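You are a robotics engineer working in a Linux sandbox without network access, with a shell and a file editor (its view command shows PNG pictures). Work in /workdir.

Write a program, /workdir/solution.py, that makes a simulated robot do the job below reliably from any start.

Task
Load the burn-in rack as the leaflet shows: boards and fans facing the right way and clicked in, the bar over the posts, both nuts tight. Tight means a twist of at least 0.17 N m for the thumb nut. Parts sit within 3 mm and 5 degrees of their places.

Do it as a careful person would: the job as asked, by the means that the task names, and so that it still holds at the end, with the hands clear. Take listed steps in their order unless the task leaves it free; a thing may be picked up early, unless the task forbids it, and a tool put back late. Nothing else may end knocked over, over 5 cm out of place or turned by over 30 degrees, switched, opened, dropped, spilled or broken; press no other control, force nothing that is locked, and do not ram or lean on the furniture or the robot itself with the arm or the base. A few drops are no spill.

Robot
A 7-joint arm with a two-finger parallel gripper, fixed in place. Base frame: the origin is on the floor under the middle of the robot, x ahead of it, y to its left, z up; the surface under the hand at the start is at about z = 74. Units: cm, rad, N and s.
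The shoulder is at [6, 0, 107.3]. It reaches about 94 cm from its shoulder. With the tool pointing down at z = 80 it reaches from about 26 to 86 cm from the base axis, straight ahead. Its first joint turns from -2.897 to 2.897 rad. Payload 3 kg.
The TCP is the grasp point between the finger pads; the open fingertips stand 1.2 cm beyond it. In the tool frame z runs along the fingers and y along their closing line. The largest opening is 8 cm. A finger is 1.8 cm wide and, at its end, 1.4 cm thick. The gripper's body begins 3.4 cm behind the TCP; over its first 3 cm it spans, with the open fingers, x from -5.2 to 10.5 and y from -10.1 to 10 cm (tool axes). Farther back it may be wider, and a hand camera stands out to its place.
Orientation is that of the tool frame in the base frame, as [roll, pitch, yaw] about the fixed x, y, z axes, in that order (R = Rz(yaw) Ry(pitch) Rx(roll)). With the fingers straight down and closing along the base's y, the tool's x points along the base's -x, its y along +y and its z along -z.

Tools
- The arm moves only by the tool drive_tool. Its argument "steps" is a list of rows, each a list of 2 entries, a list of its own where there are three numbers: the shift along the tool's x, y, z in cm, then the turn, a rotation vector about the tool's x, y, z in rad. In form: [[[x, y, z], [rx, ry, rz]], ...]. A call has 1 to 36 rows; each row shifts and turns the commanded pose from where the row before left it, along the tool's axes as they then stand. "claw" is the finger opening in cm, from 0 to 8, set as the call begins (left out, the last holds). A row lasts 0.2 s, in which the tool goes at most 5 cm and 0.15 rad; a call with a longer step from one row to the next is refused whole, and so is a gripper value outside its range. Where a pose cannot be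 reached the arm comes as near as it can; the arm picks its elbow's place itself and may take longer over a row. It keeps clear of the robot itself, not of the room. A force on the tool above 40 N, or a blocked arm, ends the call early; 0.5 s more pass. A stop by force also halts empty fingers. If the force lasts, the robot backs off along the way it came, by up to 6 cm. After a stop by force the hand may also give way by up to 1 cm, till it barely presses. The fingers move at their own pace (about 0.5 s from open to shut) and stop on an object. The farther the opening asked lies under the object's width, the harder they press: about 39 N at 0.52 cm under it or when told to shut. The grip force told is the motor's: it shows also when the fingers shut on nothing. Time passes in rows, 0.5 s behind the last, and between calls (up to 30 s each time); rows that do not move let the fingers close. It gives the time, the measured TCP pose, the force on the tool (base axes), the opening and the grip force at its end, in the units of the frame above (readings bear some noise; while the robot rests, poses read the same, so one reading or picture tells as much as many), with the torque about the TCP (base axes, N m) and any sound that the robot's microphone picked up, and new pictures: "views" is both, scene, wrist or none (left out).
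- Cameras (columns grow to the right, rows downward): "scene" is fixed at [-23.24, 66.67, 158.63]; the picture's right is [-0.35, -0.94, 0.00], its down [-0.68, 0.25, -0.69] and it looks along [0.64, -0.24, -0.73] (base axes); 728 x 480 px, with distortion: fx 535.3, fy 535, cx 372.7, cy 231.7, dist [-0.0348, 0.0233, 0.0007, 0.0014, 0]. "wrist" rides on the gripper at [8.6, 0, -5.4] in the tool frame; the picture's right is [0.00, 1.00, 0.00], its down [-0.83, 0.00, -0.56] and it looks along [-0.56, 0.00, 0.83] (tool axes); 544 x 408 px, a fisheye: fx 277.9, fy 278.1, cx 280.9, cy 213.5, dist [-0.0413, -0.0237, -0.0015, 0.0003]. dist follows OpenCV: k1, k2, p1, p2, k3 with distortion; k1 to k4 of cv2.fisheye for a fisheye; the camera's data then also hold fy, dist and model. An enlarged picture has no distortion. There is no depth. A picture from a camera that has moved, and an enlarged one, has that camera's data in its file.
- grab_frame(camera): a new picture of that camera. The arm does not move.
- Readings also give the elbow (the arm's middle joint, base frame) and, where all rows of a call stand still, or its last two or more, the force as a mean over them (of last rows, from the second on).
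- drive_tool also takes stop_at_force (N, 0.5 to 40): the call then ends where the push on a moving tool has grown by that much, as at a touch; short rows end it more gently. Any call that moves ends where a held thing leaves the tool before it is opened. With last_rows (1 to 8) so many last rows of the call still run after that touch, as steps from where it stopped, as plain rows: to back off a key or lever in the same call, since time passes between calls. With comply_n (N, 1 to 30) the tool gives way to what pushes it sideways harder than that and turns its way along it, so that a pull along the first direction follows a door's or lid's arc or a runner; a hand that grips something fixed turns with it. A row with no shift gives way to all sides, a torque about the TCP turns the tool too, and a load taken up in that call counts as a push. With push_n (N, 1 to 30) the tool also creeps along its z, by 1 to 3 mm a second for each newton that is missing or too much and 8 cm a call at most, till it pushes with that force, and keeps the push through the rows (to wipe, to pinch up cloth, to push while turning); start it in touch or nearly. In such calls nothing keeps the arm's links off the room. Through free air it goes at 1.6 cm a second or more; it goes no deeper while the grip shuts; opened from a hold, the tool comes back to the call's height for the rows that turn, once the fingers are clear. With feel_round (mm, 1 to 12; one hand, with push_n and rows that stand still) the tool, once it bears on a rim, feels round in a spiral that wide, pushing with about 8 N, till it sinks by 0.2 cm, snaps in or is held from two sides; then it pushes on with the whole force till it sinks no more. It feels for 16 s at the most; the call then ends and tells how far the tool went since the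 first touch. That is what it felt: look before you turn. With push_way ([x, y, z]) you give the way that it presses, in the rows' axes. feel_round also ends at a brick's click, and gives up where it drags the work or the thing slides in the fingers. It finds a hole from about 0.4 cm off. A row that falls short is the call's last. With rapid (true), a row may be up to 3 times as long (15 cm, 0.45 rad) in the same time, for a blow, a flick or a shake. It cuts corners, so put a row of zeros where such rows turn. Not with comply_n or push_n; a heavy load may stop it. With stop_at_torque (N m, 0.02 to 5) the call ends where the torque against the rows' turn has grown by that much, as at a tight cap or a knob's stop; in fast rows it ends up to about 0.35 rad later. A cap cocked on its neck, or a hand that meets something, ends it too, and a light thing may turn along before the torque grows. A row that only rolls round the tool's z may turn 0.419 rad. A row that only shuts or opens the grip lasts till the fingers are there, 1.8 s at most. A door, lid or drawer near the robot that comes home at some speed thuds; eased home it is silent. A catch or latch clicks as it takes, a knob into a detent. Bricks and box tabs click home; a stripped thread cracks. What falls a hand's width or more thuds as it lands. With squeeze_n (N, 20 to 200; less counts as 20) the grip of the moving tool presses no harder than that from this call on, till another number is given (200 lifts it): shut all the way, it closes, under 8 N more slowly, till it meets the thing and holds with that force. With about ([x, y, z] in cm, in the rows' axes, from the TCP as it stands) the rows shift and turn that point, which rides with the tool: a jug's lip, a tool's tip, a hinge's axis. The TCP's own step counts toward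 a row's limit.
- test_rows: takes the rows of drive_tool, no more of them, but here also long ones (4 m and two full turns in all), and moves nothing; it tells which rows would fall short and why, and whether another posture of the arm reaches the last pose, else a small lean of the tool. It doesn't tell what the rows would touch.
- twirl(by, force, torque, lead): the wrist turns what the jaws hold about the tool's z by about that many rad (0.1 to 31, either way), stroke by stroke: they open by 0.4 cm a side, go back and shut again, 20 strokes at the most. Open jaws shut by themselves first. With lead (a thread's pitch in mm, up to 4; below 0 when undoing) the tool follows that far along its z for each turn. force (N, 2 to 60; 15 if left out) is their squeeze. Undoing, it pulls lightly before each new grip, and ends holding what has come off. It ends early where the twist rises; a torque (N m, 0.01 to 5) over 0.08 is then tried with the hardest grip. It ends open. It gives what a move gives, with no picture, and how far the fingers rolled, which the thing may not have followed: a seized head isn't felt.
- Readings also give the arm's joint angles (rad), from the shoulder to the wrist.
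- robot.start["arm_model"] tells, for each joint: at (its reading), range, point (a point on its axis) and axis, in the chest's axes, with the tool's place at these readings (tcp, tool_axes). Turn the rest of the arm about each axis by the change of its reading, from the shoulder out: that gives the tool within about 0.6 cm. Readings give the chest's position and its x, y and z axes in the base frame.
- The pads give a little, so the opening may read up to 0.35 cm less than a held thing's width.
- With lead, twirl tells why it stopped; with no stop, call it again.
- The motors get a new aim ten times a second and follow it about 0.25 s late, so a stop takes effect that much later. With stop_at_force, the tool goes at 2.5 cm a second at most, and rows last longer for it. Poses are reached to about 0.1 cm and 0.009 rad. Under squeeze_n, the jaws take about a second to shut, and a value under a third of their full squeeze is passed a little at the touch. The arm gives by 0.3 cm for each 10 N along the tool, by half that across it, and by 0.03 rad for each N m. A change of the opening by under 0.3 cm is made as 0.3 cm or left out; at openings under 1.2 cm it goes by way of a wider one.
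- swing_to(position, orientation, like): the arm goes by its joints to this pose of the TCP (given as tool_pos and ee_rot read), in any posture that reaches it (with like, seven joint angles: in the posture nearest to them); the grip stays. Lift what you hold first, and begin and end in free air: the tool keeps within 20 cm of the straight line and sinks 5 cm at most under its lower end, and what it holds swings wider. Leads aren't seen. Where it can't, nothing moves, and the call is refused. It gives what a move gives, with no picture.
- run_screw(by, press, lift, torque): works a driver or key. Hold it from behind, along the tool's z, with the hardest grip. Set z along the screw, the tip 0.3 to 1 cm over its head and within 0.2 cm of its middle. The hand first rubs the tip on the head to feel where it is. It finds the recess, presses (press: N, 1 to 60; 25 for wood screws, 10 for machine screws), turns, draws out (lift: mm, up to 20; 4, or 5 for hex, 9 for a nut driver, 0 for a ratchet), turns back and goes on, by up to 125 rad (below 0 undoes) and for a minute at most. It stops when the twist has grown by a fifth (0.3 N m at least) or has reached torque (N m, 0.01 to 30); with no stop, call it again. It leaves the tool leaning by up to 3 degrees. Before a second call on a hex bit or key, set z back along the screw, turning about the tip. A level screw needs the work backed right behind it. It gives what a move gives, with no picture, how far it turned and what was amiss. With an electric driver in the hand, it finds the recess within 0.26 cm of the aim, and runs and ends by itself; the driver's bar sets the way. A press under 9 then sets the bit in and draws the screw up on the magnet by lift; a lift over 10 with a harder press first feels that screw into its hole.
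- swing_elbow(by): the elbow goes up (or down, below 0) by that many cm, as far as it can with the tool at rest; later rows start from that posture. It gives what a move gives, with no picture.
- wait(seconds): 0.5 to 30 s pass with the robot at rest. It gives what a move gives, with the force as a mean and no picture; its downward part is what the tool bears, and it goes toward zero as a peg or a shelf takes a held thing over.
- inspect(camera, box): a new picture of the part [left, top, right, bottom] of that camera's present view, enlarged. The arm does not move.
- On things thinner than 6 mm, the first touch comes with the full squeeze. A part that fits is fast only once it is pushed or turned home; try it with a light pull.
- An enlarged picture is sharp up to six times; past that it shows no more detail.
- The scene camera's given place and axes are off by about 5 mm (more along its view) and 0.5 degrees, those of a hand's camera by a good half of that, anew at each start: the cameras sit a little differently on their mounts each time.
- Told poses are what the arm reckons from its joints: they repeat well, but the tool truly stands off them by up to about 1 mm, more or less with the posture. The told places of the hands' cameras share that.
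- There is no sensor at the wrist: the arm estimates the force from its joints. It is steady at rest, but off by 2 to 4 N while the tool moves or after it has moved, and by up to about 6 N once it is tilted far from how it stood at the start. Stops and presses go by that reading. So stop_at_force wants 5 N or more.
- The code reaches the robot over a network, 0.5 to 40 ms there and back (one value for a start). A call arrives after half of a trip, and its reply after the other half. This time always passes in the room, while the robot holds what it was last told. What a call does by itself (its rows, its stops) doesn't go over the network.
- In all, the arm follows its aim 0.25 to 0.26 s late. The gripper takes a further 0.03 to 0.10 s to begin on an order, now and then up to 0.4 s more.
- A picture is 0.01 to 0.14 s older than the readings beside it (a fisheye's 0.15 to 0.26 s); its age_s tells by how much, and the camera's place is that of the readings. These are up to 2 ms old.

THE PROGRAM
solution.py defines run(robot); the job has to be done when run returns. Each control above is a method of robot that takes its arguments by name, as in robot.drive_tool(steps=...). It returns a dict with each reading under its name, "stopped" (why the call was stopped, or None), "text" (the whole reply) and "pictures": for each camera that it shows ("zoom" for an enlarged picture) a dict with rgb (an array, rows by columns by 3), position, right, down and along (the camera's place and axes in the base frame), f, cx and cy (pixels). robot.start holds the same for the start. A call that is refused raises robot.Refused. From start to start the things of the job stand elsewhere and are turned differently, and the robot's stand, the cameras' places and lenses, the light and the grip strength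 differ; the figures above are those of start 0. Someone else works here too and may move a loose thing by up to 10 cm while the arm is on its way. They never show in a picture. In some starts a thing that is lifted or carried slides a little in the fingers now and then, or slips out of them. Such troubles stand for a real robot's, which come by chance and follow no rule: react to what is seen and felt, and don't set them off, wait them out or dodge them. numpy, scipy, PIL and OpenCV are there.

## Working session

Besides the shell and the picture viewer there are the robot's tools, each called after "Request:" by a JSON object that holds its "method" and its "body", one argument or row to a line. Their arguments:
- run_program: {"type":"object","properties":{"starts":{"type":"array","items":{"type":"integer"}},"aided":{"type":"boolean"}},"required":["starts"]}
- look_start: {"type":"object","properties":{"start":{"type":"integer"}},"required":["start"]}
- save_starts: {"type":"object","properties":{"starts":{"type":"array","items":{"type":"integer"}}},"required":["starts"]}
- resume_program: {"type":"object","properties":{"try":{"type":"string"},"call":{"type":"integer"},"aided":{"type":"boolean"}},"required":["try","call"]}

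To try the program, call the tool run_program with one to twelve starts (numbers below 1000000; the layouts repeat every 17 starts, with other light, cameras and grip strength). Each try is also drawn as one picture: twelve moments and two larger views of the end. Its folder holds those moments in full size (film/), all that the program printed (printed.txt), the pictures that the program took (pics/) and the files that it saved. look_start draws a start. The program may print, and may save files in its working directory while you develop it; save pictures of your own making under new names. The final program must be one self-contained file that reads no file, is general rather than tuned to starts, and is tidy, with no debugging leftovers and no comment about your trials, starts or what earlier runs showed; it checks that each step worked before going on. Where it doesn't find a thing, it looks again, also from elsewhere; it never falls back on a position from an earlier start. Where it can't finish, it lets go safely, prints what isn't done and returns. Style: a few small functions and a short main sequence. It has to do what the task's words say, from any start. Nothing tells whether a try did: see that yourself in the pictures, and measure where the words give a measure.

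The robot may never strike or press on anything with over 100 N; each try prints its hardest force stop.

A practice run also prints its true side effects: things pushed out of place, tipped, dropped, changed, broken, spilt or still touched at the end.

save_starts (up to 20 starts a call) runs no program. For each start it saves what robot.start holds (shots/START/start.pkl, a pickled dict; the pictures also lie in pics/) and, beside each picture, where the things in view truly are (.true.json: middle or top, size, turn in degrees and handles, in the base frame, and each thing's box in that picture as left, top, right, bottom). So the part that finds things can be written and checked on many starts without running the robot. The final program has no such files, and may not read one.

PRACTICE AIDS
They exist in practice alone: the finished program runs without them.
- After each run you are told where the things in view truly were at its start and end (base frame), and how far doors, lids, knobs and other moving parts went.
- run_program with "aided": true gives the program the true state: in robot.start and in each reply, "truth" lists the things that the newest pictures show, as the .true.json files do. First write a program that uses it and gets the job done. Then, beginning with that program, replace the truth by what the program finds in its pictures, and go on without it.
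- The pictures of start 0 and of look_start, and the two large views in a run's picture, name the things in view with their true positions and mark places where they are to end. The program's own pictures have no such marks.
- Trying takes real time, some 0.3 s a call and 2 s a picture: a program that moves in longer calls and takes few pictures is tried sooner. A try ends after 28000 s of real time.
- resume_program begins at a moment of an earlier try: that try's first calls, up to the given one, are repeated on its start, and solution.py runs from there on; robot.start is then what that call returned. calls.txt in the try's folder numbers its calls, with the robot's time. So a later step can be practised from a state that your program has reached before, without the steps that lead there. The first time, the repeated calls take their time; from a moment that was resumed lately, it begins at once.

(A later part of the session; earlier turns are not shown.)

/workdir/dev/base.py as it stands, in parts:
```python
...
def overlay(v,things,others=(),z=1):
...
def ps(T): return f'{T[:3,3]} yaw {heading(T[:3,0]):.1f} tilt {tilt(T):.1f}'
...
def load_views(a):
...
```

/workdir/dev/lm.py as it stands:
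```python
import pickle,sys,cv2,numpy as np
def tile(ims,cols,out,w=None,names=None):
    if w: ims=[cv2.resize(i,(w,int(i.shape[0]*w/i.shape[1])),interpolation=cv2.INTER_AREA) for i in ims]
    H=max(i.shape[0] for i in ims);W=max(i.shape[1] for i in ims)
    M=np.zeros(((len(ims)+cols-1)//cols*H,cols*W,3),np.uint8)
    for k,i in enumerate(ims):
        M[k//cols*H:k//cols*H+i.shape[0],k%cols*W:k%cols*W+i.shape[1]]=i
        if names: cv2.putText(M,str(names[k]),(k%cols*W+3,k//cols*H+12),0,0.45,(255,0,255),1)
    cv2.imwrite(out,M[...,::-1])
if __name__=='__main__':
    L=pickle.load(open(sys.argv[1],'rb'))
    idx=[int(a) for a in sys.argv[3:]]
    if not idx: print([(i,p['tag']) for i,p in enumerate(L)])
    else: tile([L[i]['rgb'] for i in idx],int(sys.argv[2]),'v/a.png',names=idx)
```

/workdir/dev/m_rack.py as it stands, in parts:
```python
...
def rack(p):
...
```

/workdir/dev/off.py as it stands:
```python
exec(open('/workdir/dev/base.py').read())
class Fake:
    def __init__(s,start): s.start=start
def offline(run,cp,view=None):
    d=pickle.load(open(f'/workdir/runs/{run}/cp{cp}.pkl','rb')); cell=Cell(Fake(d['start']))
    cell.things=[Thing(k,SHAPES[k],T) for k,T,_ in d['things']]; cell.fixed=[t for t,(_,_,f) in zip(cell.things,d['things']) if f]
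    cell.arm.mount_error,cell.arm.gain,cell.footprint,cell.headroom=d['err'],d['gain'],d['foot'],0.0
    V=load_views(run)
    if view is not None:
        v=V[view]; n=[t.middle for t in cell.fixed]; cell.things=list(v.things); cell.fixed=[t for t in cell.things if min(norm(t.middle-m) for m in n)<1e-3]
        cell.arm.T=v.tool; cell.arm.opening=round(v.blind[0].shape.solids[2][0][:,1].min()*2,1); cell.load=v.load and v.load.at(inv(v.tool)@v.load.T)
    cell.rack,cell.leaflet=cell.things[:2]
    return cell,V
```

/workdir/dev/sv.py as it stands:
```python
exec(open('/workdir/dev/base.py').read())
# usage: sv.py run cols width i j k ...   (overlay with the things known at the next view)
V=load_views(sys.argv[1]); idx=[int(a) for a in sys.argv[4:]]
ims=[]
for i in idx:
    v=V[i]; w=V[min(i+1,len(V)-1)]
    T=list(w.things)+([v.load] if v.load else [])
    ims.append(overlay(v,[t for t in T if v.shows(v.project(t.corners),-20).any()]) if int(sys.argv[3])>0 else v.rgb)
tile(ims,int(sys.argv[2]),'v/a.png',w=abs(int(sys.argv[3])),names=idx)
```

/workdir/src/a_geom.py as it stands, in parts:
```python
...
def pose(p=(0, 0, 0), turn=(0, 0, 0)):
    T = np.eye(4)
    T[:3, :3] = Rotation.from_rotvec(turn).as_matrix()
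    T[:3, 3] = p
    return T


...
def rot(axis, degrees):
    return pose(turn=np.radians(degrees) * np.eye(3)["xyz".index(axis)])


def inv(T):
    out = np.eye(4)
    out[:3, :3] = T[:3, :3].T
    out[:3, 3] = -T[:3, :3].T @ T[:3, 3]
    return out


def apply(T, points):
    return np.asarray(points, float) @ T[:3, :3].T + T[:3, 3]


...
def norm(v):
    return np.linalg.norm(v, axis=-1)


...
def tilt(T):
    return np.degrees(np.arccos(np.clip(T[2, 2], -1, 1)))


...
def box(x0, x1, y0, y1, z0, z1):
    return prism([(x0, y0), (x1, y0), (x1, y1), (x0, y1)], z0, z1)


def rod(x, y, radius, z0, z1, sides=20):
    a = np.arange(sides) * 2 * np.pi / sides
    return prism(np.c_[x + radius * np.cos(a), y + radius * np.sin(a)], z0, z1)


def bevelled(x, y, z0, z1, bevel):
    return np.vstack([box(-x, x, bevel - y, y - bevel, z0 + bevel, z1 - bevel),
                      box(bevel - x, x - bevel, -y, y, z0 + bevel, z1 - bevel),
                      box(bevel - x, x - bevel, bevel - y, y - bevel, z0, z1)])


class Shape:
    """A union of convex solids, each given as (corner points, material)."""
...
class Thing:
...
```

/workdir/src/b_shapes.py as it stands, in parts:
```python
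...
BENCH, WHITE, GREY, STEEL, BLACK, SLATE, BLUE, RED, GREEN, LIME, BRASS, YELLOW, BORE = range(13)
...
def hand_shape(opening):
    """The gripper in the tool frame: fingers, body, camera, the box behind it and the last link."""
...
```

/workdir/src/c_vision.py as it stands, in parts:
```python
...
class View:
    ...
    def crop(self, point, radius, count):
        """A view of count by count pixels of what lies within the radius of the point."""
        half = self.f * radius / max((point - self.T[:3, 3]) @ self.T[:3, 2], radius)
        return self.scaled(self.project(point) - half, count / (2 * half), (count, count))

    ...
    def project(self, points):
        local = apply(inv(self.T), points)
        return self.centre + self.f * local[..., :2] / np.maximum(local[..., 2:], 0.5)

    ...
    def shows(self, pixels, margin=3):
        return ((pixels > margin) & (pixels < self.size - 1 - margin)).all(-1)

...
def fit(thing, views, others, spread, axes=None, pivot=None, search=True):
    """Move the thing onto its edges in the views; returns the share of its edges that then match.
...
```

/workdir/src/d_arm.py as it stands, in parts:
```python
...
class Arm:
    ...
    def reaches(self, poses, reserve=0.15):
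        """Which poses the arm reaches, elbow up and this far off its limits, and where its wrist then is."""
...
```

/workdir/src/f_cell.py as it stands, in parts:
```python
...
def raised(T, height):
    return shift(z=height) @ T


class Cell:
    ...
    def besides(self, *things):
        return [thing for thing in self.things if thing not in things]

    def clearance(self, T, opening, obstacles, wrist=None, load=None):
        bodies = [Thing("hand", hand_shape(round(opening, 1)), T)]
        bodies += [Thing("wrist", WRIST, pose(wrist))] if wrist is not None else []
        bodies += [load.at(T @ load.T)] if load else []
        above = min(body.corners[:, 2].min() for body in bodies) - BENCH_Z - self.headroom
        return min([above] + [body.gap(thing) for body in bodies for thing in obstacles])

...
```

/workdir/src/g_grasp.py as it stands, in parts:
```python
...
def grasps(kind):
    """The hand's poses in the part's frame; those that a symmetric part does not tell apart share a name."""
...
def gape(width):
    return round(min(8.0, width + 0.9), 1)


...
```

View /workdir/v/a.png

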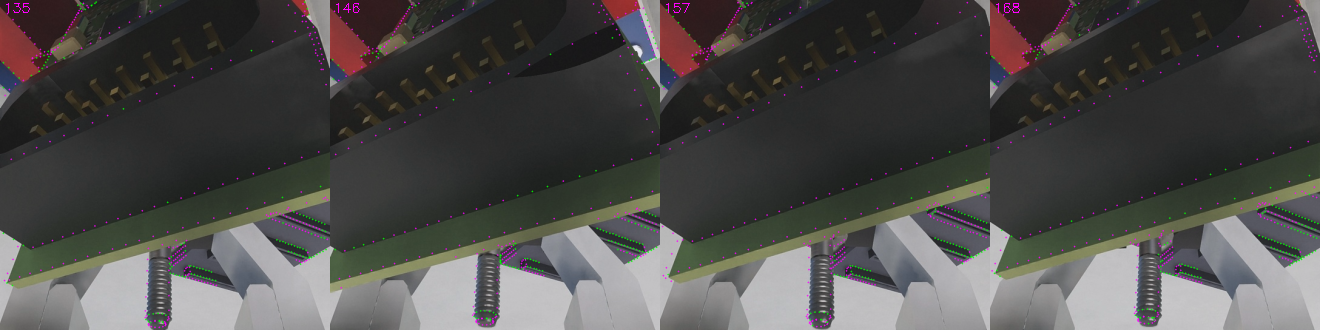

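```bash
cd /workdir && cat > dev/f.sh <<'EOF'
#!/bin/bash
# f.sh run from lines width [exclude]
grep -v "  \* " $(ls -d /workdir/runs/*$1 | tail -1)/log.txt | sed -n "/$2/,\$p" | sed -E 's/ +/ /g; s/\[ /[/g; s/^[0-9]+s //; s/; the commanded.*//; s/ r\[[^]]*\]>/>/g' | grep -Ev "^c[0-9]* v[0-9]* (${5:-search})" | head -$3 | cut -c1-${4:-150}
EOF
chmod +x dev/f.sh; dev/f.sh 029_start15 "===== nut" 44 130 "search|hover|aim"; echo; dev/f.sh 029_start4 "===== board" 400 120 "search|hover|aim|load|lower|press|sits" | grep -B3 -A7 -m1 TROUBLE;  dev/f.sh 029_start4 "===== board" 400 120 | grep -E "=====|TROUBLE" | cut -d' ' -f3- | uniq -c
```

```text
c814 v155 ===== nut 13
c827 v159 size_up nut<[70.92 25.29 75.61] yaw -3.3 tilt 0.0> [0.60 0.60 0.60 0.60 0.64] [-0.03 0.04 0.12]
c827 v159 plan nut (0, 1, 0) True <[40.28 58. 83.05]> lean 0.01 0.05
c831 v160 TROUBLE the nut is no longer where it was
c844 v164 size_up nut<[70.95 25.35 75.66] yaw -6.2 tilt 0.0> [0.64 0.63 0.63 0.62 0.69] [0.03 0.05 0.05]
c844 v164 plan nut (0, 1, 0) True <[40.28 58. 83.05]> lean 0.00 0.05
c861 v166 load [0.66 0.62] <[-0.05 0.09 0.13]>
c864 v167 load [0.73 0.68] <[-0.03 -0.01 0.41]>
c873 v169 load [0.77] <[-0.08 -0.07 0.42]>
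c881 v170 lowered <[0.03 0.02 0.14]> [-1.4 1.1 0.3]
c881 v170 TROUBLE the nut has slipped out of the fingers
c894 v173 surveyed [nut<[46.39 55.33 76.88] yaw 23.1 tilt 46.8>] missing []
c908 v177 size_up nut<[41.63 57.33 82.03] yaw -73.6 tilt 68.0> [-0.25 0.20 -0.03 0.19] [-4.76 2. 5.15]
c938 v185 joints [1.19 0.18 -0.76 1.96 0.13 1.05 0.37] [58.3 26.23 104.94]
c939 v185 joints [1.19 0.18 -0.76 1.96 0.13 1.05 0.37] [58.3 26.23 104.94]
c940 v185 joints [1.19 0.18 -0.76 1.96 0.13 1.05 0.37] [58.3 26.23 104.94]
c942 v186 joints [1.09 0.02 -0.82 2.11 0.02 1.02 0.26] [58.35 14.87 104.87]
c943 v186 joints [1.09 0.02 -0.82 2.11 0.02 1.02 0.26] [58.35 14.87 104.87]
c944 v186 joints [1.09 0.02 -0.82 2.11 0.02 1.02 0.26] [58.35 14.87 104.87]
c946 v187 joints [0.72 0.34 -0.72 1.77 0.24 1.13 -1.65] [68.64 4.64 104.99]
c978 v196 joints [1.17 -0.28 -0.72 2.36 -0.22 1.00 -0.98] [48.9 18.92 104.93]
c984 v198 surveyed [nut<[62.44 57.97 77.82] yaw -71.7 tilt 127.9>] missing []
c998 v202 size_up nut<[61.24 59.26 77.68] yaw -63.0 tilt 102.8> [0.33 0.68 0.28 0.66] [-1.2 1.29 -0.13]
c998 v202 TROUBLE the hand finds no way to take a nut
c1011 v206 size_up nut<[61.34 59.36 77.51] yaw -67.6 tilt 107.3> [0.71 0.75 -0.23 0.71] [0.1 0.1 -0.18]
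c1011 v206 TROUBLE the hand finds no way to take a nut
c1026 v210 size_up nut<[60.36 37.41 75.01] yaw 49.4 tilt 46.0> [0.54 0.55 0.52 0.54 0.59] [-0.06 0.07 0.03]
c1026 v210 plan nut (0, -1, 0) True <[40.28 58. 83.05]> lean 46.00 0.05
c1031 v211 TROUBLE the nut is no longer where it was
c1043 v215 size_up nut<[60.47 37.32 74.89] yaw 135.9 tilt 47.3> [0.64 0.64 0.63 0.64] [0.1 -0.1 -0.12]
c1043 v215 plan nut (0, -1, 0) True <[40.28 58. 83.05]> lean 47.30 0.05
c1062 v217 load [0.68 0.56] <[0.03 0.12 0.05]>
c1067 v218 load [0.66 0.59] <[-0.04 -0.01 0. ]>
c1076 v220 load [0.59 0.50] <[-0.13 -0.04 -0.22]>
c1084 v221 lowered <[-0.09 0.04 1.05]> [-0.9 -0.2 -0.3]
c1085 v221 eased 10 <[-0.1 0.04 1.05]> [-2.5 -3.3 8.4]
c1086 v221 eased 15 <[-0.11 0.05 1.05]> [-4.1 -6. 15.8]
c1087 v221 eased 12 <[-0.1 0.41 1.03]> [-0.7 3.8 6.1]
c1090 v222 load [0.63 0.62] <[-0.16 0.01 -0.49]>
c1099 v224 load [0.66 0.63] <[-0.12 0. -0.49]>
c1107 v225 lowered <[-0.09 0.13 1.31]> [-0.1 -1.5 4.4]
c1108 v225 eased 10 <[-0.1 0.13 1.31]> [-1.1 -3.3 9.9]
c1109 v225 eased 15 <[-0.1 0.14 1.31]> [-2.3 -5.4 15.4]
c1110 v225 eased 12 <[-0.15 0.41 1.3 ]> [-0.6 3.8 8.3]

c152 v33 ===== board 2
c160 v35 size_up board<[23.49 54.99 79.29] yaw -127.7 tilt 3.6> [0.79] [-0.03 -0.04 -0.04]
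c160 v35 plan board (0, -1, 0) True <[38.77 42.39 76.2 ]> lean 3.57 0.03
c178 v37 TROUBLE stopped in row 21: the held thing left the tool
c189 v40 surveyed [board<[27.89 38.19 74.86] yaw 5.8 tilt 91.3>] missing []
c195 v42 size_up board<[27.92 38.15 74.86] yaw 5.7 tilt 91.4> [0.87] [0.03 -0.05 0. ]
c195 v42 TROUBLE the hand finds no way to take a board
c201 v44 size_up board<[27.92 38.13 74.84] yaw 5.6 tilt 91.4> [0.83] [-0. -0.01 -0.02]
c201 v44 TROUBLE the hand finds no way to take a board
c207 v46 size_up board<[21.45 52.36 79.3 ] yaw -127.8 tilt 3.8> [0.87] [-0.04 -0.07 -0.04]
c207 v46 plan board (0, -1, 0) True <[38.77 42.39 76.2 ]> lean 3.79 0.03
      1 ===== board 2
      1 TROUBLE stopped in row 21: the held thing left the tool
      2 TROUBLE the hand finds no way to take a board
      1 ===== board 3
      2 TROUBLE the hand finds no way to take a board
      1 ===== board 4
      2 TROUBLE the hand finds no way to take a board
      1 ===== board 5
      2 TROUBLE the hand finds no way to take a board
      1 ===== board 6
      2 TROUBLE the hand finds no way to take a board
      1 ===== board 7
     14 TROUBLE the hand finds no way to take a board
```

```bash
cd /workdir && python dev/sv.py 029_start15 5 270 159 165 166 168 169 216 217 219 221 170; grep "^[0-9]*s c8[678][0-9] " runs/029_start15/log.txt | sed -E 's/ +/ /g; s/\[ /[/g; s/^[0-9]+s //' | cut -c1-170
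```

```text
c861 v166 load [0.66 0.62] <[-0.05 0.09 0.13] r[-0.14 0.34 -0.03]>
c864 v167 load [0.73 0.68] <[-0.03 -0.01 0.41] r[-0. 0.37 -0.01]>
c866 v168 aim 0.71 <[-0.07 -0.01 -0.01] r[-0.01 0.01 -0. ]> off <[0.1 -0.09 2.3 ] r[0.17 -0.07 -0.05]>
c873 v169 load [0.77] <[-0.08 -0.07 0.42] r[0.06 0.19 0.01]>
c875 v170 aim 0.79 <[-0.04 -0.01 -0.01] r[-0.01 -0. -0. ]> off <[0.01 0.05 1.01] r[-0.05 0.13 -0.06]>
c876 v170 * drive_tool {} 1571.00 [40.22 57.85 86.95] [-1.50 1.30 0.10] 0.00 stopped in row 3: the held thing left the tool; the commanded pose is now the measured one
c881 v170 * drive_tool {'stop_at_force': 7} 1578.60 [40.22 57.91 86.32] [-1.40 1.10 0.30] 0.00 stopped in row 13: the force on the tool changed by as much as was asked; t
c881 v170 lowered <[0.03 0.02 0.14] r[-0.1 0.16 -0.06]> [-1.4 1.1 0.3]
c881 v170 TROUBLE the nut has slipped out of the fingers
```

View /workdir/v/a.png

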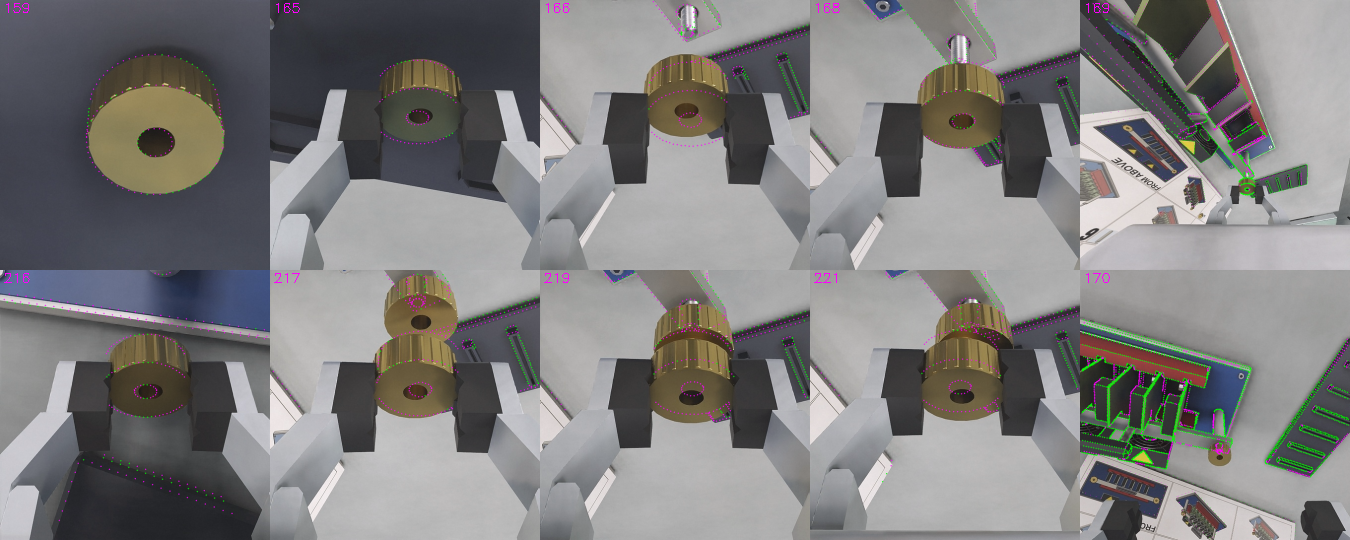

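```bash
cd /workdir && dev/f.sh 029_start9 "===== sleeve" 400 120 "search|hover|aim|load|lower|press|sits|joints|eased" | head -16; python - <<'EOF'
exec(open('/workdir/dev/base.py').read())
A=load_views('029_start4'); B=load_views('029_start9'); C=load_views('029_start3'); D=load_views('029_start15')
print(len(A),len(B))
ims=[A[38].rgb,A[-1].rgb,B[-1].rgb]
for V,i in ((C,152),(C,161),(C,162),(D,206),(D,207)):
    v=V[i]; w=V[i+4]; n=min([t for t in w.things if t.kind=='nut'],key=lambda t:norm(v.project(t.middle)-v.size/2))
    ims.append(overlay(v.crop(n.middle,2,400),[n]))
tile(ims,4,'v/a.png',w=340)
EOF
```

```text
c751 v155 ===== sleeve 10
c759 v157 size_up sleeve<[56.7 29. 78.29] yaw -2.7 tilt 0.1> [0.74 0.77] [-0.03 0.01 0.13]
c759 v157 plan sleeve (0, -1, 0) True <[33.11 50.85 75.36]> lean 0.08 0.02
c807 v165 ===== sleeve 11
c814 v167 size_up sleeve<[65.9 17.16 78.23] yaw -0.9 tilt 0.1> [0.79 0.82] [-0.03 0.08 0.04]
c814 v167 plan sleeve (0, 1, 0) True <[50.71 33.1 75.36]> lean 0.07 0.02
c833 v169 TROUBLE stopped in row 21: the held thing left the tool
c847 v172 surveyed [sleeve<[58.64 33.99 75.43] yaw -4.5 tilt 79.1>] missing []
c853 v174 size_up sleeve<[58.62 33.99 75.42] yaw -4.3 tilt 77.2> [0.72] [-0.02 0.01 -0. ]
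c853 v174 plan sleeve (1, -1, 7) False <[60. 10. 74.]> lean 39.19 38.00
c874 v176 TROUBLE stopped in row 5: the held thing left the tool
c887 v179 surveyed [sleeve<[57.75 29.21 75.44] yaw 169.3 tilt 89.9>] missing []
c894 v181 size_up sleeve<[57.74 29.25 75.48] yaw 169.3 tilt 90.0> [0.82 0.87] [-0. 0.03 0.04]
c894 v181 TROUBLE the hand finds no way to take a sleeve
c900 v183 size_up sleeve<[57.74 29.22 75.48] yaw -13.5 tilt 90.0> [0.81] [-0. -0.03 0. ]
c900 v183 TROUBLE the hand finds no way to take a sleeve
138 203
```

View /workdir/v/a.png

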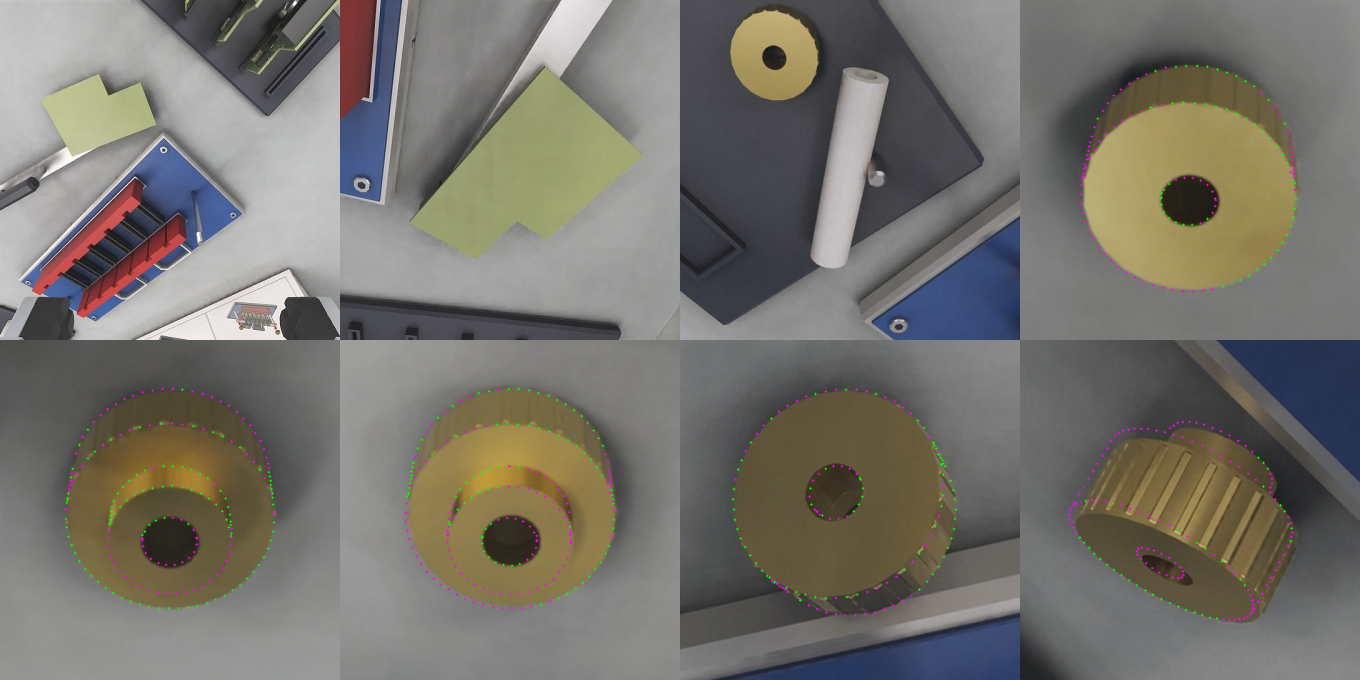

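```bash
cd /workdir && cat > /tmp/t.py <<'EOF'
exec(open('/workdir/dev/off.py').read())
S=[(bevelled(10, 6.5, 0, 0.8, 0.2), SLATE)]
for s in (-1,1):
    S+=[(rod(7.5*s,-3.5,0.28,0.8,2.3,10),STEEL)]
    S+=[(box(*rim,0.8,1.3)+(4.8*s,3.8,0),BLACK) for rim in ((-2.6,2.6,-1.4,-1.1),(-2.6,2.6,1.1,1.4),(-2.6,-2.3,-1.1,1.1),(2.3,2.6,-1.1,1.1))]
sh=Shape(S); V=load_views('029_start3'); ims=[]
h=Thing('holder',sh,pose((57.6,19.5,74))@rot('z',-50))
c=[v for v in V[150:] if v.shows(v.project(h.middle),30)]; c.sort(key=lambda v:-v.f/norm(h.middle-v.T[:3,3])); print(len(c))
c=[v for v in V[150:] if v.shows(v.project(apply(h.T,(-7.5,-3.5,1))),20)]; print(len(c))
fit(h,c[:4],[],[.3,.3,.1,.3,.3,1]); print(ps(h.T))
for v in c[:3]:
    ims.append(overlay(v.crop(apply(h.T,(-6,0,1)),7,440),[h]))
tile(ims,3,'v/a.png')
for run,cp,view,kind in (('029_start4',7,-1,'board'),('029_start9',11,-1,'sleeve')):
    cell,V=offline(run,cp,view); part=[t for t in cell.besides(*cell.fixed) if t.kind==kind and tilt(t.T)>50][0]; base=cell.besides(part); out=[]
    for g in grasps(kind):
        T=part.T@g.T
        if T[2,2]<-0.55 and abs(T[2,1])<.45:
            w,wr=cell.arm.reaches([T,T@g.back,raised(T,3)]); hh=Thing('hand',hand_shape(gape(g.width)),T); o=min(base,key=hh.gap)
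            out.append((int(w.all()),round(float(cell.clearance(T,gape(g.width),base,wr[0])),2),g.name,o.kind))
    print(ps(inv(cell.rack.T)@part.T),sorted(out,reverse=True)[:4])
EOF
python /tmp/t.py
```

```text
2
3
[57.63 19.33 74.07] yaw -50.2 tilt 0.3
[ -8.02 -12.71   1.57] yaw 49.9 tilt 91.4 [(1, 0.05, (4, 1, 0), 'rack'), (1, 0.05, (1, 1, -45), 'rack'), (1, 0.02, (4, 1, -7), 'rack'), (1, 0.0, (4, 1, 7), 'magazine')]
[22.17  1.52  1.49] yaw -45.9 tilt 89.9 [(1, -0.56, (1, -1, -7), 'nut'), (1, -0.57, (1, 1, 15), 'nut'), (1, -0.57, (1, -1, -15), 'nut'), (1, -0.6, (1, 1, 25), 'nut')]
```

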